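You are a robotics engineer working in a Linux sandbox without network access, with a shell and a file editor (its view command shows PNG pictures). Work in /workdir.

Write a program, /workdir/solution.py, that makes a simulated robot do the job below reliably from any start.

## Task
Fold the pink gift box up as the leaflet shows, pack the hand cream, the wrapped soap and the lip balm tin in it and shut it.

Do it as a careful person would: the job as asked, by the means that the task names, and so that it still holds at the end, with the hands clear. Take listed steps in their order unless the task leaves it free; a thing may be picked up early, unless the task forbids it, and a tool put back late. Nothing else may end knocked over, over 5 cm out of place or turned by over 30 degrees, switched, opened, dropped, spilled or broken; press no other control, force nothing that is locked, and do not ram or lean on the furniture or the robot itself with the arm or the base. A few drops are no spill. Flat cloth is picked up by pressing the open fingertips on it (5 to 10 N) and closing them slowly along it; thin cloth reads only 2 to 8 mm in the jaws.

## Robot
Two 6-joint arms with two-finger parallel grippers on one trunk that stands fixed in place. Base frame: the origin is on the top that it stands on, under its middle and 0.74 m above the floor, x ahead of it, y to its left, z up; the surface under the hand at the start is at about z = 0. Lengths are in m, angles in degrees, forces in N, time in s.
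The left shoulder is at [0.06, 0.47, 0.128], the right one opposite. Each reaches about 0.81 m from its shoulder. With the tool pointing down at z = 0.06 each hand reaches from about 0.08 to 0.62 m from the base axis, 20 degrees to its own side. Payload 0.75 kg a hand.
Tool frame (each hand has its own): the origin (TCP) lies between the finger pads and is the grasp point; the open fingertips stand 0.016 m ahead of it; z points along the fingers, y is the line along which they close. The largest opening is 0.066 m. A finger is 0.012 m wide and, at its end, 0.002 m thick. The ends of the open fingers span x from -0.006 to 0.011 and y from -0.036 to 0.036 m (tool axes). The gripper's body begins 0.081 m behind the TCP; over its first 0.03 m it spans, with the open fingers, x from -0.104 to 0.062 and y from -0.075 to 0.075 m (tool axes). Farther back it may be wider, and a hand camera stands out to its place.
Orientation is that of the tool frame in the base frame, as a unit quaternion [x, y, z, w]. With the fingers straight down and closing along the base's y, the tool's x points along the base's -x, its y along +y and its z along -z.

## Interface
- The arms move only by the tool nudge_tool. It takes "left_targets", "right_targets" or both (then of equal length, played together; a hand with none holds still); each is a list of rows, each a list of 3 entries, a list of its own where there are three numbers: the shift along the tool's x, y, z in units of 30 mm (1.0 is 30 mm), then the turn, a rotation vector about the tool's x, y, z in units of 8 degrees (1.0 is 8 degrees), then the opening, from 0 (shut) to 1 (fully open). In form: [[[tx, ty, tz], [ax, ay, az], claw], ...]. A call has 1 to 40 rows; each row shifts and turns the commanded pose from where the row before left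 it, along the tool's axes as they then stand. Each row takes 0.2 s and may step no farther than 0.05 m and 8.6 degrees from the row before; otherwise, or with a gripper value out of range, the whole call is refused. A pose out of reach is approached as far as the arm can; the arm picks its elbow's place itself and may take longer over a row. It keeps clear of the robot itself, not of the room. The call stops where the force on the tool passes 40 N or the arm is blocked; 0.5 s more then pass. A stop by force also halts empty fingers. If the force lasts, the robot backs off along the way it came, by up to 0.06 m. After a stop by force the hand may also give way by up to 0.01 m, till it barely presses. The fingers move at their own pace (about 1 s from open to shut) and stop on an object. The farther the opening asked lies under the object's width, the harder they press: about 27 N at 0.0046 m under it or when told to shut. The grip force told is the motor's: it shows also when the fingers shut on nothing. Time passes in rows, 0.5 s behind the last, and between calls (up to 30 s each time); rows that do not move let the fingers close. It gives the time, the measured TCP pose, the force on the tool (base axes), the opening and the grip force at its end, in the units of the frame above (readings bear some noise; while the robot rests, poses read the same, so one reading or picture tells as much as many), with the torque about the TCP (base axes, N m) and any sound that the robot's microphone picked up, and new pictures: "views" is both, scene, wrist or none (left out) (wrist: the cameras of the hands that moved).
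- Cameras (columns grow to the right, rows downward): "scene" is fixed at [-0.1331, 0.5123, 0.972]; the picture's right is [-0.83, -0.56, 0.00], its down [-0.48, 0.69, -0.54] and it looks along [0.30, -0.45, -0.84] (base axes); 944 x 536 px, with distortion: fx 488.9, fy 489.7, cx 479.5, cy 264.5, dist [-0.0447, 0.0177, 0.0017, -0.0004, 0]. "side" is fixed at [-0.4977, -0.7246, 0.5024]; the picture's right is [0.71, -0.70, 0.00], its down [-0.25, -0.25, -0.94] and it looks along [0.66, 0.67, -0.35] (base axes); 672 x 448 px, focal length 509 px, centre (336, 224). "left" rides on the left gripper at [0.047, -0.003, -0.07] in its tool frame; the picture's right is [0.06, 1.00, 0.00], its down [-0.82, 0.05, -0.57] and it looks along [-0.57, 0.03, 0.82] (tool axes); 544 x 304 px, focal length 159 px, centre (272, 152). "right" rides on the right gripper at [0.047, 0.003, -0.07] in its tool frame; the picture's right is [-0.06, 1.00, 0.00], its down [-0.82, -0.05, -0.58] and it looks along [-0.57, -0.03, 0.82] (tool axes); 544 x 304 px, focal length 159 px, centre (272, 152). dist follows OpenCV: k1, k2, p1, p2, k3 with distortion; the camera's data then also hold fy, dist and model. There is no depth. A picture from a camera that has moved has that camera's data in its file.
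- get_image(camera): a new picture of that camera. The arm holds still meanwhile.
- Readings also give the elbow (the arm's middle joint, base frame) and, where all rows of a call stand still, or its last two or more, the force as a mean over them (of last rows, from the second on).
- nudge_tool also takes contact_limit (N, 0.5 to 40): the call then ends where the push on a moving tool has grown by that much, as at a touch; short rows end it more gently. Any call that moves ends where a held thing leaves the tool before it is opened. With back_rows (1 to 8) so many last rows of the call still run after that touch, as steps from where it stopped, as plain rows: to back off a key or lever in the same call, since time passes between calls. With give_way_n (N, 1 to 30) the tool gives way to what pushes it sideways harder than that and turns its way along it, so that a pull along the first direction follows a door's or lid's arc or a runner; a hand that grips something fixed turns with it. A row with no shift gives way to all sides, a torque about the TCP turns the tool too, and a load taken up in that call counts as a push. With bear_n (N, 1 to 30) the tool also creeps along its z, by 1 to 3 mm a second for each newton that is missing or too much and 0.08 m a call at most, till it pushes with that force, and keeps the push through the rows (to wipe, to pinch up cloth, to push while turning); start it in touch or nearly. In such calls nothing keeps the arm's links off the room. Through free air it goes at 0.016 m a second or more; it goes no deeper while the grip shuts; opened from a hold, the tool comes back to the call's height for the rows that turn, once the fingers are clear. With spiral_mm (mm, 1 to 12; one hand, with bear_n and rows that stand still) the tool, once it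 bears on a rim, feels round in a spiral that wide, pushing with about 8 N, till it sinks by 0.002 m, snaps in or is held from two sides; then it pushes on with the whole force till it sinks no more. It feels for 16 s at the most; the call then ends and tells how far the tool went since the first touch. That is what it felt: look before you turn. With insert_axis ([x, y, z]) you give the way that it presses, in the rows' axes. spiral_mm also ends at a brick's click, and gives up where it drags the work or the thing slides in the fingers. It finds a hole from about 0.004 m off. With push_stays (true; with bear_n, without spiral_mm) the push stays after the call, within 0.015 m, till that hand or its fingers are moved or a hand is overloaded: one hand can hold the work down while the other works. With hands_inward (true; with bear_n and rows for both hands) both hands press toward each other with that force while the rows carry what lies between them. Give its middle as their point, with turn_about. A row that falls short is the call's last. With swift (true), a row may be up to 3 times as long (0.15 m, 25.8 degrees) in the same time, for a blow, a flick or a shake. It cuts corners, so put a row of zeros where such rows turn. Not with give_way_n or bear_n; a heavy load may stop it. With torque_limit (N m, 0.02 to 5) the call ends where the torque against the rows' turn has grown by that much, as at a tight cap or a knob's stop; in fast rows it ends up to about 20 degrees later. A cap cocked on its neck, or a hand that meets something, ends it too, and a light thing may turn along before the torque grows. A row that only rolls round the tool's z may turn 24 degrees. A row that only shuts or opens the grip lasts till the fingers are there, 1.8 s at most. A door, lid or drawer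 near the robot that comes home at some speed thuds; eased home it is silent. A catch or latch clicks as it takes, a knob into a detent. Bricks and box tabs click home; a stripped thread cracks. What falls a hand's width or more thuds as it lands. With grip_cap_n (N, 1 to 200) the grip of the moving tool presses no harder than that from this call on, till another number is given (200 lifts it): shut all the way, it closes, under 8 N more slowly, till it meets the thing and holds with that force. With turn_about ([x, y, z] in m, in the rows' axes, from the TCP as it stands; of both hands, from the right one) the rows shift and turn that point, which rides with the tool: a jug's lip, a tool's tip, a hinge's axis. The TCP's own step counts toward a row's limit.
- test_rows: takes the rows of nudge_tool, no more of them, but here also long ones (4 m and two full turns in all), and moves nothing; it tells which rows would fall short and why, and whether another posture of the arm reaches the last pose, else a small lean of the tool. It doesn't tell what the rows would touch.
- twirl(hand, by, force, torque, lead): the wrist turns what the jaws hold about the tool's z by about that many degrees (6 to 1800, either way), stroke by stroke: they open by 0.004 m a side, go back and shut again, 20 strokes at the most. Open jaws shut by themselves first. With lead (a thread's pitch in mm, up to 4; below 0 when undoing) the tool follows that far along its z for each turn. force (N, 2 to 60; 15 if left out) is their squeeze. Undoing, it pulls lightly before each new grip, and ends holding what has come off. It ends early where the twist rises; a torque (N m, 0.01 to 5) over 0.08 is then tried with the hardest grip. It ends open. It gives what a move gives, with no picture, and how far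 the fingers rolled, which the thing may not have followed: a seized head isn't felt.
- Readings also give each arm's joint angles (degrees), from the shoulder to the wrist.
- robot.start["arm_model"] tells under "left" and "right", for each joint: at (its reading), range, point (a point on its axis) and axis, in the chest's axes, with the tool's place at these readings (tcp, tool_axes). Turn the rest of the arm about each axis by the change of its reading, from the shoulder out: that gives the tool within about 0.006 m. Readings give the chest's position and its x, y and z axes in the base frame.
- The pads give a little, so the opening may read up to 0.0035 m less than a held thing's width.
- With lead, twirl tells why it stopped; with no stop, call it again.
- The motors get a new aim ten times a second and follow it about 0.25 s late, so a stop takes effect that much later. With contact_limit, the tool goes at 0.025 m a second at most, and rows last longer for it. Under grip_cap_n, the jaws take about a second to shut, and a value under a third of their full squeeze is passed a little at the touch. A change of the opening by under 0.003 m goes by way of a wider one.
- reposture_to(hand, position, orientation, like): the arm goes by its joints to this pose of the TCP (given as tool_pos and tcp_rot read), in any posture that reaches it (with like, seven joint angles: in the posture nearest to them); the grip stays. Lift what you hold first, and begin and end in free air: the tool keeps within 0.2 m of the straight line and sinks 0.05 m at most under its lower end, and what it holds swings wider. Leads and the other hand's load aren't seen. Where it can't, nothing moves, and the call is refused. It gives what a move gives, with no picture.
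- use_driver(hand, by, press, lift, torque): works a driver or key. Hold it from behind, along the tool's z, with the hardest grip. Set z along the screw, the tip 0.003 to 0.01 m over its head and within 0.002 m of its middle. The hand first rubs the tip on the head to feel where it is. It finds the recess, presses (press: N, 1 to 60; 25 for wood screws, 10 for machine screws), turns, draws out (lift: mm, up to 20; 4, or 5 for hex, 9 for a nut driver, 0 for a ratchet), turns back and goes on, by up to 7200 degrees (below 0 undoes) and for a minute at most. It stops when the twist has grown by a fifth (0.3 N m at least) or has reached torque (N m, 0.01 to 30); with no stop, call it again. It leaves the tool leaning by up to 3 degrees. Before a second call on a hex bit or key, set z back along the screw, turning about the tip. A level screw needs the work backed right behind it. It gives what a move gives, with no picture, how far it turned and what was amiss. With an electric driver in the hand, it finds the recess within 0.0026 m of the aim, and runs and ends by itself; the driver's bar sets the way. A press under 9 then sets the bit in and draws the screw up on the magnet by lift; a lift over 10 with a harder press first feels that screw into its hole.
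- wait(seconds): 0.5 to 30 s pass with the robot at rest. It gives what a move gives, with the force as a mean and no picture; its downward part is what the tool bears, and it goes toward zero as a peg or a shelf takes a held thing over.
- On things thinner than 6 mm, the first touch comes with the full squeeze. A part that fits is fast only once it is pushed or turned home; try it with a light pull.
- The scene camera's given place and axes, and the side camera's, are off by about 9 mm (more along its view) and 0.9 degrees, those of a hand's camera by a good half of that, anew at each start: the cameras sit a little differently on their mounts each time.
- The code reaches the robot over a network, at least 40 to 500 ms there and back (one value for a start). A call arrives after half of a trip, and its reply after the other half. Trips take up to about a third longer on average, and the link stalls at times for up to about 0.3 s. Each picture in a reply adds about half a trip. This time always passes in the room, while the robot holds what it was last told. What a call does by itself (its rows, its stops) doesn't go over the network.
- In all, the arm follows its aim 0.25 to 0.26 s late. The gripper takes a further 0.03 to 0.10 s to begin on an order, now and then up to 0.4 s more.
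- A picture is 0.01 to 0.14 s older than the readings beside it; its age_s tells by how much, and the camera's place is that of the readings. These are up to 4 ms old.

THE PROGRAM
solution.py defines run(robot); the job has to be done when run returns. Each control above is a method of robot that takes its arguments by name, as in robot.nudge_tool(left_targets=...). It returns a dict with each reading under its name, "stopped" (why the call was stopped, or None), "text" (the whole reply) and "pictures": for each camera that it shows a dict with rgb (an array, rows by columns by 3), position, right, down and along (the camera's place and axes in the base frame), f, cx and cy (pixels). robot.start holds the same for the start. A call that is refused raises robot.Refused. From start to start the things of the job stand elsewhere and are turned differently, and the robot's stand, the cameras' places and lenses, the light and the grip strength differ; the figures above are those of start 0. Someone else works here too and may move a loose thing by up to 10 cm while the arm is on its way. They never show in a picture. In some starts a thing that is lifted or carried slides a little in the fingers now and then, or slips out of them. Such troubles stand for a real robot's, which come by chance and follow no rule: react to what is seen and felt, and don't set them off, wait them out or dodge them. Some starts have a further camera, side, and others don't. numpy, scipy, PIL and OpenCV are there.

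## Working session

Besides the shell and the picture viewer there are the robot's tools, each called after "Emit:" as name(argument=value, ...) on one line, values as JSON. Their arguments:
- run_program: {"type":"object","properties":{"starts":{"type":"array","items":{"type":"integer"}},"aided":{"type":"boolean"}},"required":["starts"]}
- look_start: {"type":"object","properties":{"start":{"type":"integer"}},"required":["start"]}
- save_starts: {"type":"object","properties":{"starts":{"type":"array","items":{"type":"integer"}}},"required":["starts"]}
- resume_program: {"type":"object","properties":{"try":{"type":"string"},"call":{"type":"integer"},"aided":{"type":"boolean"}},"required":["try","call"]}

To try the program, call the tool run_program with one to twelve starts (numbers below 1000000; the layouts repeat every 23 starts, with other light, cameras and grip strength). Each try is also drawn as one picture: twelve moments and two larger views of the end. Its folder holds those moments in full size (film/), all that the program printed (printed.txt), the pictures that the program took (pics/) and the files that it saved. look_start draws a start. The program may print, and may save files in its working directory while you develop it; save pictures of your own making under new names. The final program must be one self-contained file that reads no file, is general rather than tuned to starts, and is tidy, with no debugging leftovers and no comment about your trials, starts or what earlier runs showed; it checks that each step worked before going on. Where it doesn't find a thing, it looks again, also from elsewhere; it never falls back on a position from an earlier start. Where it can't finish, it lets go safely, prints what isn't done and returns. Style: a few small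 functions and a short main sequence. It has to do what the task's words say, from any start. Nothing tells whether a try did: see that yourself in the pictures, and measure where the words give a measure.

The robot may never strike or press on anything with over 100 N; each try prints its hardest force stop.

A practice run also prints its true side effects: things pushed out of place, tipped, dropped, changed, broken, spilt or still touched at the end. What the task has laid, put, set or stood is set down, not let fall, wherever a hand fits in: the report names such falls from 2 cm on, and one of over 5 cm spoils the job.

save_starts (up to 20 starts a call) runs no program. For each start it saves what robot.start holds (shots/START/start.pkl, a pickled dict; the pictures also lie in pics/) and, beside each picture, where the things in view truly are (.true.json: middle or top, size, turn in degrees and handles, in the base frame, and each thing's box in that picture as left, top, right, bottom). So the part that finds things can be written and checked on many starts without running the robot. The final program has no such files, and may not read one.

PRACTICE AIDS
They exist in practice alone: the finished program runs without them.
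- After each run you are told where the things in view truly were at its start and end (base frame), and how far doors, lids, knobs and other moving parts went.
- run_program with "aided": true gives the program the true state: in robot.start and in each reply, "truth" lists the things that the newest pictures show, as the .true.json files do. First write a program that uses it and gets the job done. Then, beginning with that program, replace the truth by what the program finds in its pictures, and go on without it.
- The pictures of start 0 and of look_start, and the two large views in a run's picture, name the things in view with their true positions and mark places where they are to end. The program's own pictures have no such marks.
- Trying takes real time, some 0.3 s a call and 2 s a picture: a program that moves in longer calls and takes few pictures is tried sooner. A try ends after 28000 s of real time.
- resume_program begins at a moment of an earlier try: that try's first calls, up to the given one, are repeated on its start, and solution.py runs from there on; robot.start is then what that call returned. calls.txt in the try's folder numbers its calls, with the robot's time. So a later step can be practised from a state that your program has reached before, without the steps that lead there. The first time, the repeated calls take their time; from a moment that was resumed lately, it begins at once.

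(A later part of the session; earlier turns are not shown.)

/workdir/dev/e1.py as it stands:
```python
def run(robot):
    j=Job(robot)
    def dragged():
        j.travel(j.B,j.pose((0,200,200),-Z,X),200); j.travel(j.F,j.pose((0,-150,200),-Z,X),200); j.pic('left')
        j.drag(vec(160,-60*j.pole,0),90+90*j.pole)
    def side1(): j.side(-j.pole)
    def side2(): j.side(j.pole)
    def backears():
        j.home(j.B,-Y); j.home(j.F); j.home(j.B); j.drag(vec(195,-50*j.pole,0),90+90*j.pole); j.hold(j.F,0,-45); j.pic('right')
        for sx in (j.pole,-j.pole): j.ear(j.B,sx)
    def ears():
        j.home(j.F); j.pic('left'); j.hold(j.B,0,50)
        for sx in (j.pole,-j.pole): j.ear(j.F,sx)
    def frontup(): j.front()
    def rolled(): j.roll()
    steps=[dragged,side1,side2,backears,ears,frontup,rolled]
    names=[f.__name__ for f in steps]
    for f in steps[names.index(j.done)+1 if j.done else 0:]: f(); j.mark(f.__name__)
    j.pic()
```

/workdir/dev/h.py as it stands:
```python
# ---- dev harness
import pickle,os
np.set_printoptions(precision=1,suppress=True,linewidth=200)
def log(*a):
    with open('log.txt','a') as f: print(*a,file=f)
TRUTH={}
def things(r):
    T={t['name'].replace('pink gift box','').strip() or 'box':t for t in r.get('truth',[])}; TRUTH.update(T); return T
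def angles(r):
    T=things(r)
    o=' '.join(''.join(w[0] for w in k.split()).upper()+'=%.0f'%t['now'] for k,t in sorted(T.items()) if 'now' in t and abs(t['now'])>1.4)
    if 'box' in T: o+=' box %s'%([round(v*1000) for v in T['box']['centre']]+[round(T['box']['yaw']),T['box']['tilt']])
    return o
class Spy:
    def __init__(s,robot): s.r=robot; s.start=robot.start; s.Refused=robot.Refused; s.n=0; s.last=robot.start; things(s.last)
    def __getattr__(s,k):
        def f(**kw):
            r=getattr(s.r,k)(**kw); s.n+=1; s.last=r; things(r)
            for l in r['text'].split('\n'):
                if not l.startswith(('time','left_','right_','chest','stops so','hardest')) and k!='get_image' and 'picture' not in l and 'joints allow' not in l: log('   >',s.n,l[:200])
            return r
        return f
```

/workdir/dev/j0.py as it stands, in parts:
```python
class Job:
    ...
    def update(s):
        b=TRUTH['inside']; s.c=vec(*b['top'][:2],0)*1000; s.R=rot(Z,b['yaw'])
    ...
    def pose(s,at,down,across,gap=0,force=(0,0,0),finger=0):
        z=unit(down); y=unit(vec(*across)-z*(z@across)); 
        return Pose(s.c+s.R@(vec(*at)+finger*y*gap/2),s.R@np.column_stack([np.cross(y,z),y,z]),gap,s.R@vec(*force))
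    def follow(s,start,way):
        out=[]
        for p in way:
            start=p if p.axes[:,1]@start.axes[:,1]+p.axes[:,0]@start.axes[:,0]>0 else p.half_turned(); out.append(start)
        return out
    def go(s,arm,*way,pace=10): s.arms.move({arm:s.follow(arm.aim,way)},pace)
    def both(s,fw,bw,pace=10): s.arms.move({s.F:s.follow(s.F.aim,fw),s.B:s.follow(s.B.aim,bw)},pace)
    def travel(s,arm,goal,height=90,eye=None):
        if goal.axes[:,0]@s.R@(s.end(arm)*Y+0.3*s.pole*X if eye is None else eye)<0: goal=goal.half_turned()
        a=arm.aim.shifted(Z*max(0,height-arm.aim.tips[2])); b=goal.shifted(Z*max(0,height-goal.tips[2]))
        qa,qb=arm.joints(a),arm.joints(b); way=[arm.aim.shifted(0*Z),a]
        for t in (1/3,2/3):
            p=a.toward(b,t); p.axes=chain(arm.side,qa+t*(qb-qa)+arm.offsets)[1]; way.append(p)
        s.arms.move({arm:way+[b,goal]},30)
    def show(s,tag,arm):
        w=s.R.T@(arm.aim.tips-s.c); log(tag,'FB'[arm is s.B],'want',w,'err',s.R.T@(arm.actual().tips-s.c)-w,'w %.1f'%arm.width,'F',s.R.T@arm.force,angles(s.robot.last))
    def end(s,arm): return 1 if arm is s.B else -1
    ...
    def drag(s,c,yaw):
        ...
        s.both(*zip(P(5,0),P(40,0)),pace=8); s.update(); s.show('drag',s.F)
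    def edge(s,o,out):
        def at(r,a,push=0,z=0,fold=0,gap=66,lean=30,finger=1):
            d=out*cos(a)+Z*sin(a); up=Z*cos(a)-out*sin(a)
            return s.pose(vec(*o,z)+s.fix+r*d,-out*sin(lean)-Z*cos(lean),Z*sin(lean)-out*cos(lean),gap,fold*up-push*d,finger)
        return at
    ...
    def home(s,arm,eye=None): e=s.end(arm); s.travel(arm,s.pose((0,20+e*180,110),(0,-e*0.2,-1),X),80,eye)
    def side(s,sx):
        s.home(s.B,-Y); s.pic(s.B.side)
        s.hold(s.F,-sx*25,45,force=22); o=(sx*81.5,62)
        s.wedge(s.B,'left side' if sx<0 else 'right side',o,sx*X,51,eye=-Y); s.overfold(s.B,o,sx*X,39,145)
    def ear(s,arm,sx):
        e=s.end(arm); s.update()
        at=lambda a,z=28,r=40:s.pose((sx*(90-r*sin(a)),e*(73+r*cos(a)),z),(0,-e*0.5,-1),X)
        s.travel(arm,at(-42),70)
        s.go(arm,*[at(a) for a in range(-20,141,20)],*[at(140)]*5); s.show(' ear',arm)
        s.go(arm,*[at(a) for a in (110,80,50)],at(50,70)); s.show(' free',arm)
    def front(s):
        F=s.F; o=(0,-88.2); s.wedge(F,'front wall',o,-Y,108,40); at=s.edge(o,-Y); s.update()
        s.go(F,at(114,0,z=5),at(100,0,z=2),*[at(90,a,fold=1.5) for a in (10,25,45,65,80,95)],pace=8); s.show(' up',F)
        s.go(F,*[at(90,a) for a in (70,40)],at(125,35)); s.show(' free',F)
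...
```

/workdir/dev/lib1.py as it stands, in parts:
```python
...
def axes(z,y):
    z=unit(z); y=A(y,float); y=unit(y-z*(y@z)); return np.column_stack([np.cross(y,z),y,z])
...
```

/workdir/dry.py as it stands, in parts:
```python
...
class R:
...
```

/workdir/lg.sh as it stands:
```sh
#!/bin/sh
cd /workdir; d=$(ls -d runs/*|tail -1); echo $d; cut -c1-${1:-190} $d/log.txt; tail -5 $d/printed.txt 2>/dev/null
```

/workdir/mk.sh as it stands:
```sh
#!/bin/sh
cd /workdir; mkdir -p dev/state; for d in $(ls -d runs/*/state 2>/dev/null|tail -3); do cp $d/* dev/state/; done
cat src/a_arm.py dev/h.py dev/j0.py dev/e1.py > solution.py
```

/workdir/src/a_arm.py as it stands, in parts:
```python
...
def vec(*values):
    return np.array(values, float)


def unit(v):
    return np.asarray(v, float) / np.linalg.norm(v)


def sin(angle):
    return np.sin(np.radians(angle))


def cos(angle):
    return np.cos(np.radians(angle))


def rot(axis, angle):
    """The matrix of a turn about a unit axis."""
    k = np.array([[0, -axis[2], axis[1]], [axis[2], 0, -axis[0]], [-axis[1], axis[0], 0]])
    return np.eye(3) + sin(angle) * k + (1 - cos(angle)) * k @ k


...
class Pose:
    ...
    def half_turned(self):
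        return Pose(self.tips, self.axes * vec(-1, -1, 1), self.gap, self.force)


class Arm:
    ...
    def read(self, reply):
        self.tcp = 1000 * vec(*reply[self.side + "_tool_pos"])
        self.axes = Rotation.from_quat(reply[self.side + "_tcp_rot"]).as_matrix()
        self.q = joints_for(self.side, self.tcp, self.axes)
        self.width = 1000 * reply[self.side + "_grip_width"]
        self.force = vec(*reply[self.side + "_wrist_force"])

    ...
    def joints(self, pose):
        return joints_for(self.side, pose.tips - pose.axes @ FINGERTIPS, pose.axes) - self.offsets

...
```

```bash
cd /workdir; cat > dev/lay2.py <<'E'
import json,glob,numpy as np
for s in range(23):
    T={}
    for f in glob.glob(f'shots/{s}/pics/*.true.json'):
        t=json.load(open(f)); t=t if isinstance(t,list) else t['things']
        for x in t: T[x['name']]=x
    L=T.get('gift box leaflet'); b=T['pink gift box']; g=T['gift goods board']
    o='%2d box %4d %4d %4d  board %4d %4d %4d'%(s,b['centre'][0]*1e3,b['centre'][1]*1e3,b['yaw'],g['centre'][0]*1e3,g['centre'][1]*1e3,g['yaw'])
    if L:
        c=np.array(L['centre'][:2])*1e3; a=np.radians(L['yaw']); u=np.array([np.cos(a),np.sin(a)]); v=np.array([-u[1],u[0]]); sz=np.array(L['size'])*1e3
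        o+='  leaflet foot %s %s size %s'%((c-u*sz[0]/2-v*sz[1]/2).round(),(c+u*sz[0]/2-v*sz[1]/2).round(),sz.round())
    print(o, [k for k in T if not any(w in k for w in ('gift','cream','soap','tin'))])
E
python dev/lay2.py
```

```text
 0 box  185  -21 -166  board  125  297 -104  leaflet foot [360. 257.] [ 345. -163.] size [420. 193. 265.] []
 1 box  185 -102  170  board  144  270  -99 []
 2 box  166  -35 -179  board  156  275  -75  leaflet foot [373. 234.] [ 329. -184.] size [420. 193. 265.] []
 3 box  220  -22  173  board  183  275  -84 []
 4 box  199  -32 -156  board  170  290 -111  leaflet foot [353. 102.] [ 440. -308.] size [420. 193. 265.] []
 5 box  166  -78 -175  board  158  268  -99  leaflet foot [380. 226.] [ 431. -191.] size [420. 193. 265.] []Traceback (most recent call last):
  File "/workdir/dev/lay2.py", line 7, in <module>
    L=T.get('gift box leaflet'); b=T['pink gift box']; g=T['gift goods board']
                                                         ~^^^^^^^^^^^^^^^^^^^^
KeyError: 'gift goods board'
```

```bash
cd /workdir; sed -i "s/g=T\['gift goods board'\]/g=T.get('gift goods board',T.get('wrapped soap',b))/" dev/lay2.py; python dev/lay2.py
```

```text
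 0 box  185  -21 -166  board  125  297 -104  leaflet foot [360. 257.] [ 345. -163.] size [420. 193. 265.] []
 1 box  185 -102  170  board  144  270  -99 []
 2 box  166  -35 -179  board  156  275  -75  leaflet foot [373. 234.] [ 329. -184.] size [420. 193. 265.] []
 3 box  220  -22  173  board  183  275  -84 []
 4 box  199  -32 -156  board  170  290 -111  leaflet foot [353. 102.] [ 440. -308.] size [420. 193. 265.] []
 5 box  166  -78 -175  board  158  268  -99  leaflet foot [380. 226.] [ 431. -191.] size [420. 193. 265.] []
 6 box  180  -44 -178  board  165  274 -102  leaflet foot [414. 264.] [ 327. -146.] size [420. 193. 265.] []
 7 box  199  -87  152  board  159  279  -89  leaflet foot [421. 295.] [ 392. -124.] size [420. 193. 265.] []
 8 box  159  -63 -169  board  159  294  -74  leaflet foot [423. 251.] [ 394. -168.] size [420. 193. 265.] []
 9 box  186  -88  176  board  177  292  -96  leaflet foot [367. 161.] [ 338. -258.] size [420. 193. 265.] []
10 box  172  -56  168  board  143  286  -79  leaflet foot [330.  97.] [ 431. -310.] size [420. 193. 265.] []
11 box  218  -44   31  board  116 -285   75 []
12 box  192   53  -29  board  166 -290   79 []
13 box  189  -46  149  board  142  283  -88 []
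14 box  198 -108 -147  board  138  271 -102 ['knurled nut']
15 box  195   -5  179  board  131  290  -70  leaflet foot [388. 115.] [ 373. -305.] size [420. 193. 265.] []
16 box  181  -27 -161  board  171  285 -104  leaflet foot [328. 136.] [ 394. -279.] size [420. 193. 265.] []
17 box  218  -23 -155  board  166  297  -90  leaflet foot [396. 181.] [ 447. -236.] size [420. 193. 265.] []
18 box  157   16   12  board  134 -292   74 []
19 box  234 -102  178  board  169  295  -83  leaflet foot [355. 106.] [ 442. -304.] size [420. 193. 265.] []
20 box  209 -103 -170  board  191  292  -70  leaflet foot [327. 143.] [ 363. -276.] size [420. 193. 265.] []
21 box  199  -99  173  board  181  289  -96  leaflet foot [374. 139.] [ 433. -277.] size [420. 193. 265.] []
22 box  209 -114  148  board  163  257  -93  leaflet foot [403. 253.] [ 432. -166.] size [420. 193. 265.] []
```

```bash
cd /workdir; python - <<'E'
s=open('dev/j0.py').read()
a=s.index('    def drag'); b=s.index('    def edge')
s=s[:a]+'''    def drag(s,c,yaw,ys=(-110,170)):
        P=lambda z,f:[s.pose((0,y,z),(0,-0.25*np.sign(y),-1),X,0,(0,0,-f)) for y in ys]
        for a,p in zip((s.F,s.B),P(25,0)): s.travel(a,p,90)
        s.both(*zip(P(5,0),P(4,8)),pace=6)
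        for k in range(3):
            s.update(); c0,y0=s.c,np.degrees(np.arctan2(s.R[1,0],s.R[0,0])); dy=(yaw-y0+180)%360-180; W=[]
            log('drag miss',(c0-c)[:2],dy)
            if np.linalg.norm(c-c0)<5 and abs(dy)<2.5: break
            for t in np.linspace(0,1,5):
                s.c,s.R=c0+t*(c-c0),rot(Z,y0+t*dy); W.append(P(4,8))
            for u,v in zip(W,W[1:]):
                for p,q in zip(u,v): p.force=q.force=4.5*unit(q.tips-p.tips)-8*Z
            s.both(*zip(*W),pace=6)
        s.both(*zip(P(5,0),P(40,0)),pace=8); s.update(); s.show('drag',s.F)
'''+s[b:]
open('dev/j0.py','w').write(s)
s=open('dev/e1.py').read()
s=s.replace("vec(160,-60*j.pole,0)","vec(148,-60*j.pole,0)")
s=s.replace("def side2(): j.side(j.pole)","def side2(): j.home(j.B,-Y); j.home(j.F); j.home(j.B); j.drag(vec(200,-55*j.pole,0),90+90*j.pole); j.side(j.pole)")
s=s.replace("j.home(j.B); j.drag(vec(195,-50*j.pole,0),90+90*j.pole); j.hold","j.home(j.B); j.hold")
open('dev/e1.py','w').write(s)
E
./mk.sh
```

```text
(no output)
```

Emit:
run_program(starts=[5], aided=true)

```text
start 5: the program crashed; ended at 191 s after 64 calls; force stops 1, the hardest at 40 N; side effects: gift right back ear is still touched; picture: runs/039_start5/film.png
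truly, at the start (base frame, m): pink gift box middle [0.166, -0.078, 0.002], turned -175.0 degrees; hand cream middle [0.233, 0.257, 0.019], turned -99.0 degrees; pink gift box inside top [0.166, -0.079, 0.003], turned -175.0 degrees; wrapped soap middle [0.16, 0.268, 0.019], turned -99.0 degrees; lip balm tin middle [0.085, 0.28, 0.019], turned -99.0 degrees; pink gift box left front ear middle [0.264, 0.043, 0.002], turned to -0.0 degrees (shut 90.0, open 0.0); pink gift box left side middle [0.273, -0.069, 0.002], turned to -0.0 degrees (shut 90.0, open 0.0); gift box leaflet middle [0.501, 0.029, 0.133], turned -83.0 degrees; pink gift box front wall middle [0.157, 0.034, 0.002], turned to -0.0 degrees (shut 90.0, open 0.0); pink gift box wall top middle [0.155, 0.063, 0.002], turned to -0.0 degrees (shut 90.0, open 0.0); pink gift box inner wall middle [0.153, 0.091, 0.002], turned to -0.0 degrees (shut 90.0, open 0.0); pink gift box left back ear middle [0.282, -0.181, 0.002], turned to 0.0 degrees (shut 90.0, open 0.0); pink gift box back wall middle [0.175, -0.19, 0.002], turned to -0.0 degrees (shut 90.0, open 0.0); pink gift box right front ear middle [0.05, 0.026, 0.002], turned to -0.0 degrees (shut 90.0, open 0.0); pink gift box right side middle [0.059, -0.086, 0.002], turned to -0.0 degrees (shut 90.0, open 0.0); gift goods board middle [0.158, 0.268, 0.005], turned -99.0 degrees
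truly, at the end (base frame, m): pink gift box middle [0.219, -0.045, 0.002], turned -174.0 degrees; hand cream middle [0.233, 0.257, 0.019], turned -99.0 degrees; pink gift box inside top [0.219, -0.047, 0.003], turned -174.0 degrees; wrapped soap middle [0.16, 0.268, 0.019], turned -99.0 degrees; lip balm tin middle [0.085, 0.28, 0.019], turned -99.0 degrees; pink gift box right back ear middle [0.155, -0.165, 0.027], turned to 6.4 degrees (shut 90.0, open 0.0); pink gift box front wall middle [0.207, 0.066, 0.002], turned to 0.7 degrees (shut 90.0, open 0.0); pink gift box right side middle [0.139, -0.054, 0.027], turned to 93.3 degrees (shut 90.0, open 0.0); pink gift box wall top middle [0.203, 0.095, 0.002], turned to 0.3 degrees (shut 90.0, open 0.0); pink gift box right front ear middle [0.127, 0.057, 0.027], turned to -0.6 degrees (shut 90.0, open 0.0); pink gift box back wall middle [0.231, -0.157, 0.002], turned to 0.0 degrees (shut 90.0, open 0.0); pink gift box left side middle [0.306, -0.036, 0.026], turned to 75.3 degrees (shut 90.0, open 0.0); pink gift box left front ear middle [0.296, 0.076, 0.026], turned to -3.5 degrees (shut 90.0, open 0.0); pink gift box inner wall middle [0.2, 0.123, 0.003], turned to -0.0 degrees (shut 90.0, open 0.0); pink gift box right lid wing middle [0.147, -0.277, 0.002], turned to 0.1 degrees (shut 90.0, open 0.0); pink gift box lid middle [0.243, -0.263, 0.002], turned to -0.0 degrees (shut 90.0, open 0.0)
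truly, parts that move: pink gift box left front ear turns from 90 (shut) to 0 (open) degrees: -0 at the start, -16.8 to -0 on the way, -3.5 at the end; pink gift box left side turns from 90 (shut) to 0 (open) degrees: -0 at the start, -0 to 142.6 on the way, 75.3 at the end; pink gift box front wall turns from 90 (shut) to 0 (open) degrees: -0 at the start, -0 to 0.8 on the way, 0.7 at the end; pink gift box wall top turns from 90 (shut) to 0 (open) degrees: -0 at the start, -0 to 0.4 on the way, 0.3 at the end; pink gift box inner wall turns from 90 (shut) to 0 (open) degrees: -0 at the start, -0 to -0 on the way, -0 at the end; pink gift box left back ear turns from 90 (shut) to 0 (open) degrees: 0 at the start, -16.7 to 0.1 on the way, -3.5 at the end; pink gift box back wall turns from 90 (shut) to 0 (open) degrees: -0 at the start, -0.1 to 0.2 on the way, 0 at the end; pink gift box right front ear turns from 90 (shut) to 0 (open) degrees: -0 at the start, -11.6 to -0 on the way, -0.6 at the end
Traceback (most recent call last):
  File "solution.py", line 365, in run
    for f in steps[names.index(j.done)+1 if j.done else 0:]: f(); j.mark(f.__name__)
                                                             ~^^
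  File "solution.py", line 357, in backears
    for sx in (j.pole,-j.pole): j.ear(j.B,sx)
                                ~~~~~^^^^^^^^
  File "solution.py", line 333, in ear
    s.go(arm,*[at(a) for a in range(-20,141,20)],*[at(140)]*5); s.show(' ear',arm)
    ~~~~^^^^^^^^^^^^^^^^^^^^^^^^^^^^^^^^^^^^^^^^^^^^^^^^^^^^^^
  File "solution.py", line 267, in go
    def go(s,arm,*way,pace=10): s.arms.move({arm:s.follow(arm.aim,way)},pace)
                                ~~~~~~~~~~~^^^^^^^^^^^^^^^^^^^^^^^^^^^^^^^^^^
  File "solution.py", line 196, in move
    self.send(rows)
    ~~~~~~~~~^^^^^^
  File "solution.py", line 209, in send
    raise Stopped(cut)
<run_path>.Stopped: stopped in row 14 (right hand): the force on the tool passed its limit at 40 N (the readings are from after the stop); the commanded pose is now the measured one
```

```bash
cd /workdir; ./lg.sh
```

```text
runs/039_start5
drag miss [ 18. -19.] -5.0
drag miss [ 1. -1.] -1.0
drag F want [   0. -110.   40.] err [-0.6 -0.2 -1. ] w 0.0 F [-0.5  0.5 -2.5]  box [149, -59, 2, -179, 0]
MARK dragged call 10 t 23.4  box [149, -59, 2, -179, 0]
hold F want [25.  45.   5.9] err [ 1.1 -0.1  3.6] w 0.0 F [-3.1 13.2 22.1]  box [149, -59, 2, -179, 0]
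 in B want [-102.9   62.    18.5] err [ 0.4 -0.4  1.4] w 65.9 F [-12.9  -3.3   3.2]  box [149, -57, 2, -179, 0]
  fix [0.4 0.  3. ]
 lift B want [-87.9  62.   54.9] err [ 8.9 -1.1 -1. ] w 65.8 F [-2.6 -2.4 -1.1]  box [149, -57, 2, -179, 0]
 free B want [-112.6   62.    30.1] err [-1.7 -0.5  0.5] w 65.8 F [ 1.9  3.2 -0.3]  box [149, -57, 2, -179, 0]
 in B want [-102.9   62.    18.4] err [0.5 0.3 1.3] w 66.3 F [-12.7  -2.3   3.5]  box [149, -57, 2, -179, 0]
  fix [0.5 0.  2.9]
 lift B want [-87.7  62.   54.8] err [ 9.6 -1.2 -1.6] w 66.2 F [-2.3 -3.3 -0.8]  box [149, -57, 2, -179, 0]
 free B want [-112.5   62.    30. ] err [0.3 0.  1. ] w 66.2 F [2.2 1.9 0.7]  box [149, -57, 2, -179, 0]
 in B want [-102.9   62.    18.8] err [0.6 0.6 1.1] w 66.1 F [-12.5  -2.3   2.5]  box [149, -56, 2, -179, 0]
  fix [0.6 0.  3.3]
 lift B want [-87.6  62.   55.1] err [ 9.1 -2.5 -0.4] w 66.0 F [-1.6 -2.8 -0.6] LS=4 box [149, -56, 2, -179, 0]
 free B want [-112.3   62.    30.4] err [-0.5 -0.4  0.7] w 66.0 F [2.4 3.2 0.3] LS=4 box [149, -56, 2, -179, 0]
 in B want [-102.9   62.    18.3] err [ 3.5 -0.1  1.8] w 65.7 F [-8.4 -1.6 -0.3] LS=7 box [149, -56, 2, -179, 0]
  fix [3.5 0.  2.8]
 lift B want [-84.8  62.   54.7] err [ 4.9  0.2 -2.3] w 65.7 F [-6.6 -4.4 -2.6] LS=52 box [149, -56, 2, -179, 0]
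 free B want [-109.5   62.    29.9] err [-1.1  0.5  0.4] w 65.6 F [1.8 2.6 1.5] LS=23 box [149, -56, 2, -179, 0]
 over B want [-42.9  62.   43.9] err [-0.5 -0.5  1.3] w 29.8 F [-3.   0.5  3.8] LS=134 box [149, -56, 1, -179, 0]
 over B want [-38.1  62.   39. ] err [-1.2 -0.6  1.6] w 29.5 F [-6.8  0.6  9.6] LBE=-17 LFE=-17 LS=143 box [148, -56, 1, -179, 0]
 free B want [-71.9  62.  104.3] err [-0.6 -1.2  0.8] w 54.6 F [ 0.3  0.9 -2. ] LBE=-4 LFE=-4 LS=76 box [148, -56, 2, -179, 0]
MARK side1 call 34 t 83.6 LBE=-4 LFE=-4 LS=76 box [148, -56, 2, -179, 0]
drag miss [-52.  -2.] -1.0
drag miss [-2. -1.] 0.0
drag F want [   0. -110.   40.] err [-0.2  0.9 -0.8] w 0.0 F [ 0.  -0.3 -2. ] LBE=-4 LFE=-4 box [198, -54, 2, 180, 0]
hold F want [-25.   45.    5.9] err [ 0.8 -0.1  2.7] w 0.0 F [-3.3 11.1 23.6] LBE=-4 LFE=-4 LS=76 box [198, -54, 2, 180, 0]
 in B want [102.9  62.   17.6] err [1.3 0.3 1.4] w 65.9 F [12.7 -1.9  2.5] LBE=-4 LFE=-4 LS=75 box [198, -52, 2, 180, 0]
  fix [1.3 0.  2.1]
 lift B want [89.5 62.  54. ] err [ 0.9  0.2 -0.9] w 65.9 F [ 8.   0.7 -0.8] LBE=-4 LFE=-4 LS=75 RS=40 box [198, -52, 1, 180, 0]
 free B want [114.2  62.   29.2] err [ 0.8 -1.5  0.7] w 65.2 F [ 0.1 -1.   1.3] LBE=-4 LFE=-4 LS=75 RS=15 box [198, -52, 1, 180, 0]
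 over B want [47.6 62.  43.1] err [ 0.8 -1.3  1.2] w 30.0 F [ 4.2 -0.8  4.6] LBE=-4 LFE=-4 LS=75 RS=129 box [198, -52, 1, 180, 0]
 over B want [42.8 62.  38.3] err [ 0.2 -1.2  1.2] w 29.9 F [ 6.4 -1.7  8.2] LBE=-4 LFE=-4 LS=75 RBE=-12 RFE=-12 RS=140 box [198, -52, 1, 180, 0]
 free B want [ 76.7  62.  103.6] err [ 0.7 -0.8  0.4] w 54.8 F [-0.3  0.4 -2.1] LBE=-4 LFE=-4 LS=75 RS=74 box [198, -52, 1, 180, 0]
MARK side2 call 55 t 154.5 LBE=-4 LFE=-4 LS=75 RS=74 box [198, -52, 1, 180, 0]
hold F want [  0.  -45.    5.9] err [1.  0.3 2.2] w 0.0 F [-3.   7.2 19.1] LBE=-4 LFE=-4 LS=75 RS=74 box [198, -52, 2, 180, 0]
   > 64 stopped in row 14 (right hand): the force on the tool passed its limit at 40 N (the readings are from after the stop); the commanded pose is now the measured one
    self.send(rows)
    ~~~~~~~~~^^^^^^
  File "solution.py", line 209, in send
    raise Stopped(cut)
<run_path>.Stopped: stopped in row 14 (right hand): the force on the tool passed its limit at 40 N (the readings are from after the stop); the commanded pose is now the measured one
```

```bash
cd /workdir; python -c "
import cv2
a=cv2.imread('runs/039_start5/film.png'); cv2.imwrite('t.png',a[610:990])"; grep -l -i "ear" runs/0[12]*/solution.py | tail -12; grep -h "BE=[1-9][0-9]\|FE=[1-9][0-9]" runs/0[012]*/log.txt runs/0[012]*/printed.txt | cut -c1-170 | head -20
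```

```text
runs/015_start5/solution.py
runs/016_start5/solution.py
runs/024_start5/solution.py
runs/025_start5/solution.py
runs/026_start5/solution.py
runs/027_start5/solution.py
runs/028_start5/solution.py
runs/029_start5/solution.py
ear l 42.1 want [-105.  -133.1   14.4] err [-1.  -5.  -1.7] F [ 1.1 -5.6 -1.9] LFE=11 box [165, -72, 2, -174.0, 0]
ear l 43.0 want [-105.  -130.1   22.6] err [-1.2 -5.6 -0.9] F [ 1.  -5.7 -0.8] LFE=20 box [165, -72, 2, -174.0, 0]
ear l 44.0 want [-105.  -125.8   30.2] err [-1.5 -5.4  1.5] F [ 1.9 -9.7  2.2] LFE=30 box [165, -72, 2, -174.0, 0]
ear l 44.9 want [-105.  -116.9   39.8] err [-2.1 -7.7  0.6] F [  4.2 -16.3   8.5] LFE=41 box [165, -72, 2, -175.0, 0]
ear l 45.9 want [-105.  -101.9   48.5] err [-1.9 -2.8  7.4] F [  3.5 -10.7  12. ] LFE=65 box [165, -72, 2, -175.0, 0]
ear l 46.8 want [-105.   -84.8   51.5] err [-1.4 -0.  10.2] F [ 1.5 -5.1 13.1] LFE=85 box [165, -72, 2, -175.0, 0]
ear free l 47.9 want [-105.  -122.3   66.5] err [-0.2 -0.5  1.4] F [-1.6  4.3 -0.1] LFE=41 box [165, -72, 2, -175.0, 0]
LFE=41 box [165, -72, 2, -175.0, 0]
fold90 l 63.6 want [-110.   -84.8   46.5] err [-1.6 -2.2 -4.4] F [ 1.6 -5.4 -0.7] LFE=84 box [165, -72, 2, -175.0, 0]
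free l 65.8 want [-110.  -123.8   24. ] err [ 1.  -0.1  0.9] F [-1.9  3.2 -0.4] LFE=43 box [165, -72, 2, -175.0, 0]
fold110 l 68.3 want [-110.   -69.4   43.8] err [-1.4 -3.1 -4.1] F [ 1.  -5.5 -0.3] LFE=105 box [165, -72, 2, -175.0, 0]
free l 70.8 want [-110.  -123.8   24. ] err [1.4 0.5 0. ] F [-1.5  4.8 -0.8] LFE=52 box [165, -72, 2, -175.0, 0]
fold130 l 73.7 want [-110.   -55.9   36. ] err [-0.6 -3.3 -3.2] F [ 1.7 -5.1 -0.1] LFE=128 box [165, -72, 2, -175.0, 0]
free l 76.6 want [-110.  -123.8   24. ] err [ 2.1 -0.2  0.8] F [-1.   4.9 -0.6] LFE=65 box [166, -72, 2, -175.0, 0]
fold150 l 79.9 want [-110.   -45.8   24. ] err [-0.6 -2.4 -4.1] F [ 1.2 -5.7  1.1] LFE=154 box [166, -72, 2, -175.0, 0]
free l 83.2 want [-110.  -123.8   24. ] err [1.1 0.2 1. ] F [-1.3  4.  -0.7] LFE=80 box [166, -72, 2, -175.0, 0]
over l 86.5 want [-110.   -11.2   44. ] err [-0.8 -3.  -4.4] F [ 1.9 -6.7 -0.2] LFE=79 box [166, -72, 2, -175.0, 0]
back80 l 89.4 want [-110.   -92.6   45.8] err [1.4 0.6 2.1] F [-1.7  4.6 -0.6] LFE=71 box [166, -72, 2, -175.0, 0]
free l 91.5 want [-110.   -50.3   30.4] err [ 0.4 -1.9 -4.5] F [ 1.9 -5.9  0.6] LFE=70 box [166, -72, 2, -175.0, 0]
back60 l 94.0 want [-110.  -107.3   40.5] err [1.7 1.1 1.3] F [-2.   5.4  0.3] LFE=53 box [166, -72, 2, -175.0, 0]
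```

View /workdir/t.png

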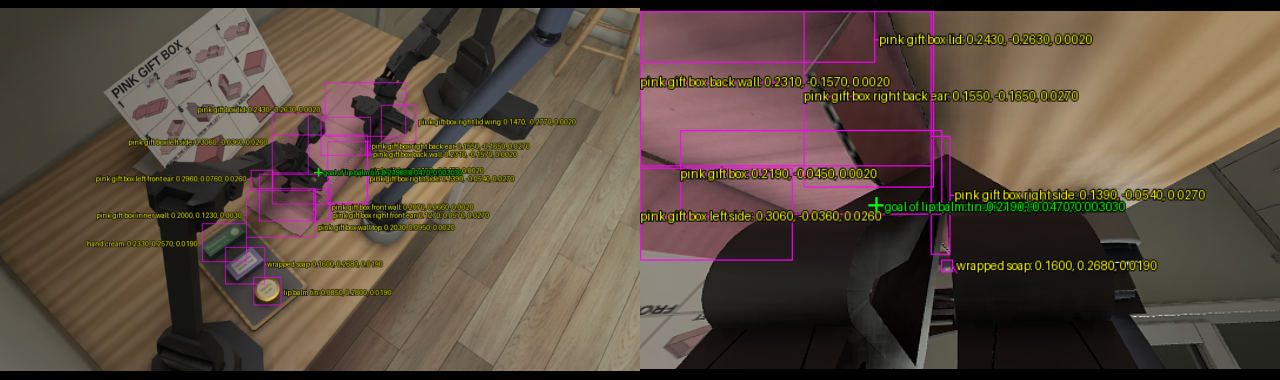

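```bash
cd /workdir; python - <<'E'
s=open('dev/j0.py').read()
a=s.index('    def ear('); b=s.index('    def front')
s=s[:a]+'''    def twist(s,arm,o,out,sense,r,z,to,back,start=10,above=30,shut=0):
        def at(a,gap,z=z):
            d=rot(Z,sense*a)@out; return s.pose(vec(*o,z)+r*d,-Z,np.cross(Z,d),gap)
        way=[at(start,40,z+above),at(start,40),at(start,shut),at(start,shut),at(start,shut),*[at(a,shut) for a in np.linspace(start,to,9)[1:]]]
        ways=[s.follow(p,way) for p in (way[0],way[0].half_turned())]
        way=min(ways,key=lambda w:abs(np.unwrap([arm.joints(p)[5] for p in w],period=360)).max())
        s.travel(arm,way[0],z+above,s.R.T@way[0].axes[:,0]); s.go(arm,*way[1:5]); s.show(' grip',arm)
        s.go(arm,*way[5:],way[-1],way[-1]); s.show(' twist',arm)
        s.go(arm,*[at(a,shut) for a in np.linspace(to,back,4)[1:]],at(back,24),at(back,24),at(back,24,z+above)); s.show(' free',arm); s.update()
    def ear(s,arm,sx):
        e=s.end(arm); s.update(); s.twist(arm,(sx*87,e*83.2-1.6),e*Y,e*sx,32,38,160,90)
'''+s[b:]
open('dev/j0.py','w').write(s)
E
./mk.sh; python dry.py side2
```

```text
NEAR {'hands': 14} run:370>backears:361>home:324>travel:275
NEAR {'hands': 0} run:370>backears:362>ear:339>twist:336
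NEAR {'hands': 2} run:370>backears:362>ear:339>twist:337
NEAR {'hands': 8} run:370>backears:362>ear:339>twist:335>travel:275
NEAR {'hands': 15} run:370>ears:364>home:324>travel:275
NEAR {'hands': 3} run:370>ears:365>ear:339>twist:336
dry ok 58 calls 323 s
```

```bash
cd /workdir; sed -i 's/j.hold(j.F,0,-45)/j.hold(j.F,0,-110,force=12)/; s/j.hold(j.B,0,50)/j.hold(j.B,0,115,force=12)/; s/def frontup(): j.front()/def frontup(): j.home(j.F); j.hold(j.B,0,50); j.front()/' dev/e1.py; ./mk.sh; python dry.py side2
```

```text
NEAR {'hands': 14} run:370>backears:361>home:324>travel:275
dry ok 65 calls 344 s
```

Emit:
resume_program(try="039_start5", call=55, aided=true)

```text
start 5: the program ran to its end; ended at 343 s after 57 calls; force stops 0; side effects: gift is still touched; gift inner is still touched; picture: runs/040_start5/film.png
truly, at the start (base frame, m): pink gift box middle [0.166, -0.078, 0.002], turned -175.0 degrees; hand cream middle [0.233, 0.257, 0.019], turned -99.0 degrees; pink gift box inside top [0.166, -0.079, 0.003], turned -175.0 degrees; wrapped soap middle [0.16, 0.268, 0.019], turned -99.0 degrees; lip balm tin middle [0.085, 0.28, 0.019], turned -99.0 degrees; pink gift box left front ear middle [0.264, 0.043, 0.002], turned to -0.0 degrees (shut 90.0, open 0.0); pink gift box left side middle [0.273, -0.069, 0.002], turned to -0.0 degrees (shut 90.0, open 0.0); gift box leaflet middle [0.501, 0.029, 0.133], turned -83.0 degrees; pink gift box front wall middle [0.157, 0.034, 0.002], turned to -0.0 degrees (shut 90.0, open 0.0); pink gift box wall top middle [0.155, 0.063, 0.002], turned to -0.0 degrees (shut 90.0, open 0.0); pink gift box inner wall middle [0.153, 0.091, 0.002], turned to -0.0 degrees (shut 90.0, open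 0.0); pink gift box left back ear middle [0.282, -0.181, 0.002], turned to 0.0 degrees (shut 90.0, open 0.0); pink gift box back wall middle [0.175, -0.19, 0.002], turned to -0.0 degrees (shut 90.0, open 0.0); pink gift box right front ear middle [0.05, 0.026, 0.002], turned to -0.0 degrees (shut 90.0, open 0.0); pink gift box right side middle [0.059, -0.086, 0.002], turned to -0.0 degrees (shut 90.0, open 0.0); gift goods board middle [0.158, 0.268, 0.005], turned -99.0 degrees
truly, at the end (base frame, m): pink gift box middle [0.202, -0.054, 0.001], turned 180.0 degrees; hand cream middle [0.233, 0.257, 0.019], turned -99.0 degrees; pink gift box inside top [0.202, -0.055, 0.003], turned 180.0 degrees; wrapped soap middle [0.16, 0.268, 0.019], turned -99.0 degrees; lip balm tin middle [0.085, 0.28, 0.019], turned -99.0 degrees; pink gift box inner wall middle [0.202, 0.024, 0.075], turned to 21.6 degrees (shut 90.0, open 0.0); pink gift box wall top middle [0.203, 0.044, 0.054], turned to 38.4 degrees (shut 90.0, open 0.0); pink gift box back wall middle [0.201, -0.166, 0.002], turned to 0.3 degrees (shut 90.0, open 0.0); pink gift box right back ear middle [0.141, -0.14, 0.034], turned to 82.8 degrees (shut 90.0, open 0.0); pink gift box left back ear middle [0.262, -0.142, 0.033], turned to 80.9 degrees (shut 90.0, open 0.0); pink gift box front wall middle [0.203, 0.039, 0.027], turned to 76.4 degrees (shut 90.0, open 0.0); pink gift box left front ear middle [0.262, 0.032, 0.034], turned to 85.3 degrees (shut 90.0, open 0.0); pink gift box right front ear middle [0.142, 0.032, 0.034], turned to 85.1 degrees (shut 90.0, open 0.0); pink gift box right side middle [0.114, -0.053, 0.026], turned to 74.5 degrees (shut 90.0, open 0.0); pink gift box left side middle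 [0.29, -0.054, 0.026], turned to 75.4 degrees (shut 90.0, open 0.0); pink gift box lid middle [0.201, -0.273, 0.002], turned to -0.3 degrees (shut 90.0, open 0.0)
truly, parts that move: pink gift box left front ear turns from 90 (shut) to 0 (open) degrees: -0 at the start, -16.8 to 153.9 on the way, 85.3 at the end; pink gift box left side turns from 90 (shut) to 0 (open) degrees: -0 at the start, -0 to 142.6 on the way, 75.4 at the end; pink gift box front wall turns from 90 (shut) to 0 (open) degrees: -0 at the start, -0 to 98.6 on the way, 76.4 at the end; pink gift box wall top turns from 90 (shut) to 0 (open) degrees: -0 at the start, -0.1 to 55.5 on the way, 38.4 at the end; pink gift box inner wall turns from 90 (shut) to 0 (open) degrees: -0 at the start, -0 to 39.3 on the way, 21.6 at the end; pink gift box left back ear turns from 90 (shut) to 0 (open) degrees: 0 at the start, -16.7 to 152.9 on the way, 80.9 at the end; pink gift box back wall turns from 90 (shut) to 0 (open) degrees: -0 at the start, -0.9 to 0.3 on the way, 0.3 at the end; pink gift box right front ear turns from 90 (shut) to 0 (open) degrees: -0 at the start, -11.6 to 154.2 on the way, 85.1 at the end
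```

```bash
cd /workdir; ./lg.sh
```

```text
runs/040_start5
hold F want [   0.  -110.     5.9] err [0.6 0.2 2. ] w 0.1 F [-1.7 -3.  15.6] LBE=-4 LFE=-4 LS=75 RS=74 box [198, -52, 2, 180, 0]
 grip B want [ 81.4 113.1  38. ] err [-1.6  1.5 -2.3] w 1.7 F [-3.1 -0.5  0.2] LFE=-4 LS=75 RBE=10 RS=88 box [197, -53, 2, 180, 0]
 twist B want [76.1 51.5 38. ] err [-4.3 -1.5 -0.2] w 2.2 F [-2.7  0.2 -3.5] LBE=-4 LFE=-4 LS=75 RBE=157 RS=86 box [197, -53, 2, 180, 1]
 free B want [55.  81.6 68. ] err [-1.2 -0.1 -1.4] w 24.0 F [ 0.3  0.3 -2.2] LBE=-4 LFE=-4 LS=75 RBE=83 RS=74 box [196, -53, 2, 180, 0]
 grip B want [-81.4 113.1  38. ] err [ 1.  -0.2 -3.1] w 2.0 F [ 1.7 -0.6  2.6] LBE=9 LFE=-4 LS=88 RBE=83 box [199, -53, 2, -179, 0]
 twist B want [-76.1  51.5  38. ] err [ 3.9  0.9 -1.8] w 2.5 F [ 5.7  5.7 -0.3] LBE=153 LFE=-4 LS=87 RBE=83 RS=74 box [199, -53, 2, -179, 0]
 free B want [-55.   81.6  68. ] err [-0.4  0.3  0.1] w 24.0 F [ 0.7  0.5 -2.4] LBE=81 LFE=-4 LS=76 RBE=83 RS=74 box [199, -53, 2, -179, 0]
MARK backears call 70 t 223.0 LBE=81 LFE=-4 LS=76 RBE=83 RS=74 box [199, -53, 2, -179, 0]
hold B want [  0.  115.    5.9] err [-1.7 -1.4  2. ] w 0.0 F [-1.6 -1.1 18.3] LBE=81 LFE=-4 RBE=83 box [200, -52, 2, -179, 0]
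 grip F want [  81.4 -116.3   38. ] err [-1.9 -0.5 -1.9] w 2.2 F [-1.2  0.9  2.3] LBE=81 RBE=83 RFE=10 RS=88 box [199, -52, 2, -179, 0]
 twist F want [ 76.1 -54.7  38. ] err [-4.9 -0.8 -0.6] w 2.2 F [-1.5 -5.9  0.2] LBE=81 RBE=83 RFE=154 RS=87 box [199, -52, 2, -179, 0]
 free F want [ 55.  -84.8  68. ] err [-2.2 -0.2 -2.6] w 23.8 F [-0.6 -0.3 -2.2] LBE=81 RBE=83 RFE=82 RS=74 box [199, -52, 2, -179, 0]
 grip F want [ -81.4 -116.3   38. ] err [ 1.9  0.4 -1.5] w 2.5 F [ 4.7 -3.1  7.9] LBE=81 LFE=8 LS=87 RBE=83 box [200, -52, 2, -179, 0]
 twist F want [-76.1 -54.7  38. ] err [ 3.7 -1.9 -0.7] w 2.3 F [  6.5 -12.7   3. ] LBE=81 LFE=154 LS=86 RBE=83 RFE=82 box [201, -53, 2, -180, 0]
 free F want [-55.  -84.8  68. ] err [-2.  -0.9 -1.1] w 23.7 F [ 0.3 -0.6 -2.4] LBE=81 LFE=82 LS=76 RBE=83 RFE=82 box [202, -53, 2, 180, 0]
MARK ears call 82 t 273.1 LBE=81 LFE=82 LS=76 RBE=83 RFE=82 box [202, -53, 2, 180, 0]
hold B want [-0.  50.   5.9] err [ 1.1 -0.6  2.3] w 0.0 F [-1.6 -8.  19.6] LBE=81 LFE=82 LS=76 RBE=83 RFE=82 RS=74 box [202, -52, 1, 180, 0]
 in F want [  -0.  -166.6   16.9] err [-2.1  0.   2.1] w 65.7 F [  2.6 -13.7   0.1] LBE=81 LFE=82 LS=76 RBE=83 RFE=82 RS=74 box [202, -53, 2, 180, 0]
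  fix [0.  0.  1.4]
 lift F want [  -0.  -141.5   86.7] err [-0.6  2.7  0.8] w 65.7 F [-0.7 -0.1 -1.2] LBE=81 LFE=82 LS=76 RBE=83 RFE=82 RS=74 box [202, -52, 1, 180, 0]
 free F want [  -0.  -175.8   38.4] err [-1.8 -1.7  0.2] w 65.7 F [-0.4 -0.3  0.8] LBE=81 LFE=82 LS=76 RBE=83 RFE=82 RS=74 box [202, -52, 1, 180, 0]
 in F want [  -0.  -166.6   17.1] err [-1.4  1.5  2.8] w 66.0 F [ 1.5 -8.4  0.2] FW=2 LBE=81 LFE=82 LS=76 RBE=83 RFE=82 RS=74 box [202, -53, 2, 180, 0]
  fix [0.  1.5 1.6]
 lift F want [  -0.  -140.1   86.9] err [-0.3  0.6 -3. ] w 65.7 F [-0.3 -1.5 -2.6] FW=34 IW=7 LBE=81 LFE=82 LS=76 RBE=83 RFE=82 RS=74 WT=8 box [202, -52, 1, 180, 0]
 free F want [  -0.  -174.4   38.6] err [-2.8  0.2  0.5] w 65.6 F [-0.3  0.3  2.2] FW=10 LBE=81 LFE=82 LS=76 RBE=83 RFE=82 RS=74 box [202, -53, 1, 180, 0]
 up F want [  0.  -50.3 107.8] err [-2.7 -1.5 -0.3] w 65.7 F [ 0.8 -6.2 -0.1] FW=91 IW=5 LBE=81 LFE=94 LS=75 RBE=83 RFE=93 RS=73 WT=7 box [202, -53, 1, 180, 0]
 free F want [  -0.  -160.5   89.8] err [-2.5  0.3 -1. ] w 65.8 F [-1.6  2.9 -1.2] FW=44 LBE=81 LFE=82 LS=75 RBE=83 RFE=82 RS=73 box [202, -53, 1, 180, 0]
MARK frontup call 96 t 319.0 FW=44 LBE=81 LFE=82 LS=75 RBE=83 RFE=82 RS=73 box [202, -53, 1, 180, 0]
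 up F want [   0.  -102.9   86.1] err [-2.8 -1.1 -0.7] w 29.7 F [ 0.8 -4.7 -0.9] FW=89 IW=3 LBE=81 LFE=89 LS=74 RBE=83 RFE=89 RS=72 WT=3 box [202, -53, 1, 180, 0]
 roll20 F want [  0.  -93.8  76.2] err [-2.9 -0.1  1.8] w 59.5 F [ 0.  -3.9  2.1] FW=95 IW=10 LBE=81 LFE=109 LS=74 RBE=83 RFE=108 RS=72 WT=12 box [202, -53, 1, 180, 0]
 roll45 F want [  0.  -79.2  66.9] err [-2.8 -0.5  2.2] w 59.8 F [ 1.  -4.8  3.8] FW=96 IW=13 LBE=81 LFE=114 LS=72 RBE=83 RFE=112 RS=71 WT=29 box [202, -53, 1, 180, 0]
 roll70 F want [  0.  -69.9  52.3] err [-2.7  0.2  3.9] w 59.8 F [ 0.1 -4.7  5.5] FW=98 IW=17 LBE=81 LFE=122 LS=73 RBE=83 RFE=123 RS=72 WT=45 box [202, -53, 1, 180, 0]
 roll90 F want [  0.  -66.5  39.2] err [-2.8  1.1 12.9] w 57.1 F [  2.4 -11.   16.4] FW=99 IW=24 LBE=81 LFE=126 LS=74 RBE=83 RFE=128 RS=73 WT=45 box [202, -53, 1, 180, 0]
 roll110 F want [  0.  -67.7  30.6] err [-3.1  4.1 23.9] w 51.1 F [  3.3 -13.9  21.6] FW=98 IW=27 LBE=81 LFE=129 LS=75 RBE=83 RFE=130 RS=74 WT=44 box [202, -53, 1, 180, 0]
 roll130 F want [  0.  -71.2  23.3] err [-3.1  9.2 34. ] w 44.1 F [ 4.  -8.9 25.3] FW=98 IW=36 LBE=81 LFE=128 LS=75 RBE=83 RFE=131 RS=74 WT=39 box [202, -53, 1, 180, 0]
 roll150 F want [  0.  -76.5  17.9] err [-4.3 12.9 41.4] w 32.9 F [ 2.5 -5.2 29.7] FW=98 IW=39 LBE=81 LFE=132 LS=76 RBE=83 RFE=133 RS=75 WT=38 box [202, -54, 1, 180, 0]
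 roll165 F want [  0.  -81.4  15. ] err [-4.7 16.  44.6] w 23.1 F [ 2.4 -1.1 30.1] FW=98 IW=34 LBE=81 LFE=134 LS=76 RBE=83 RFE=134 RS=76 WT=44 box [202, -54, 1, 180, 0]
 pinch F want [  0.  -84.8  13. ] err [-4.9 17.5 46. ] w 0.0 F [-0.4  5.8 30.8] FW=98 IW=21 LBE=81 LFE=139 LS=77 RBE=83 RFE=138 RS=77 WT=56 box [202, -54, 1, 180, 0]
 free F want [  0.  -84.8  90. ] err [-3.8 -0.6 -1.2] w 30.7 F [ 0.  -0.3 -2.5] FW=77 IW=22 LBE=81 LFE=86 LS=75 RBE=83 RFE=85 RS=74 WT=38 box [202, -54, 1, 180, 0]
MARK rolled call 111 t 342.7 FW=77 IW=22 LBE=81 LFE=86 LS=75 RBE=83 RFE=85 RS=74 WT=38 box [202, -54, 1, 180, 0]
```

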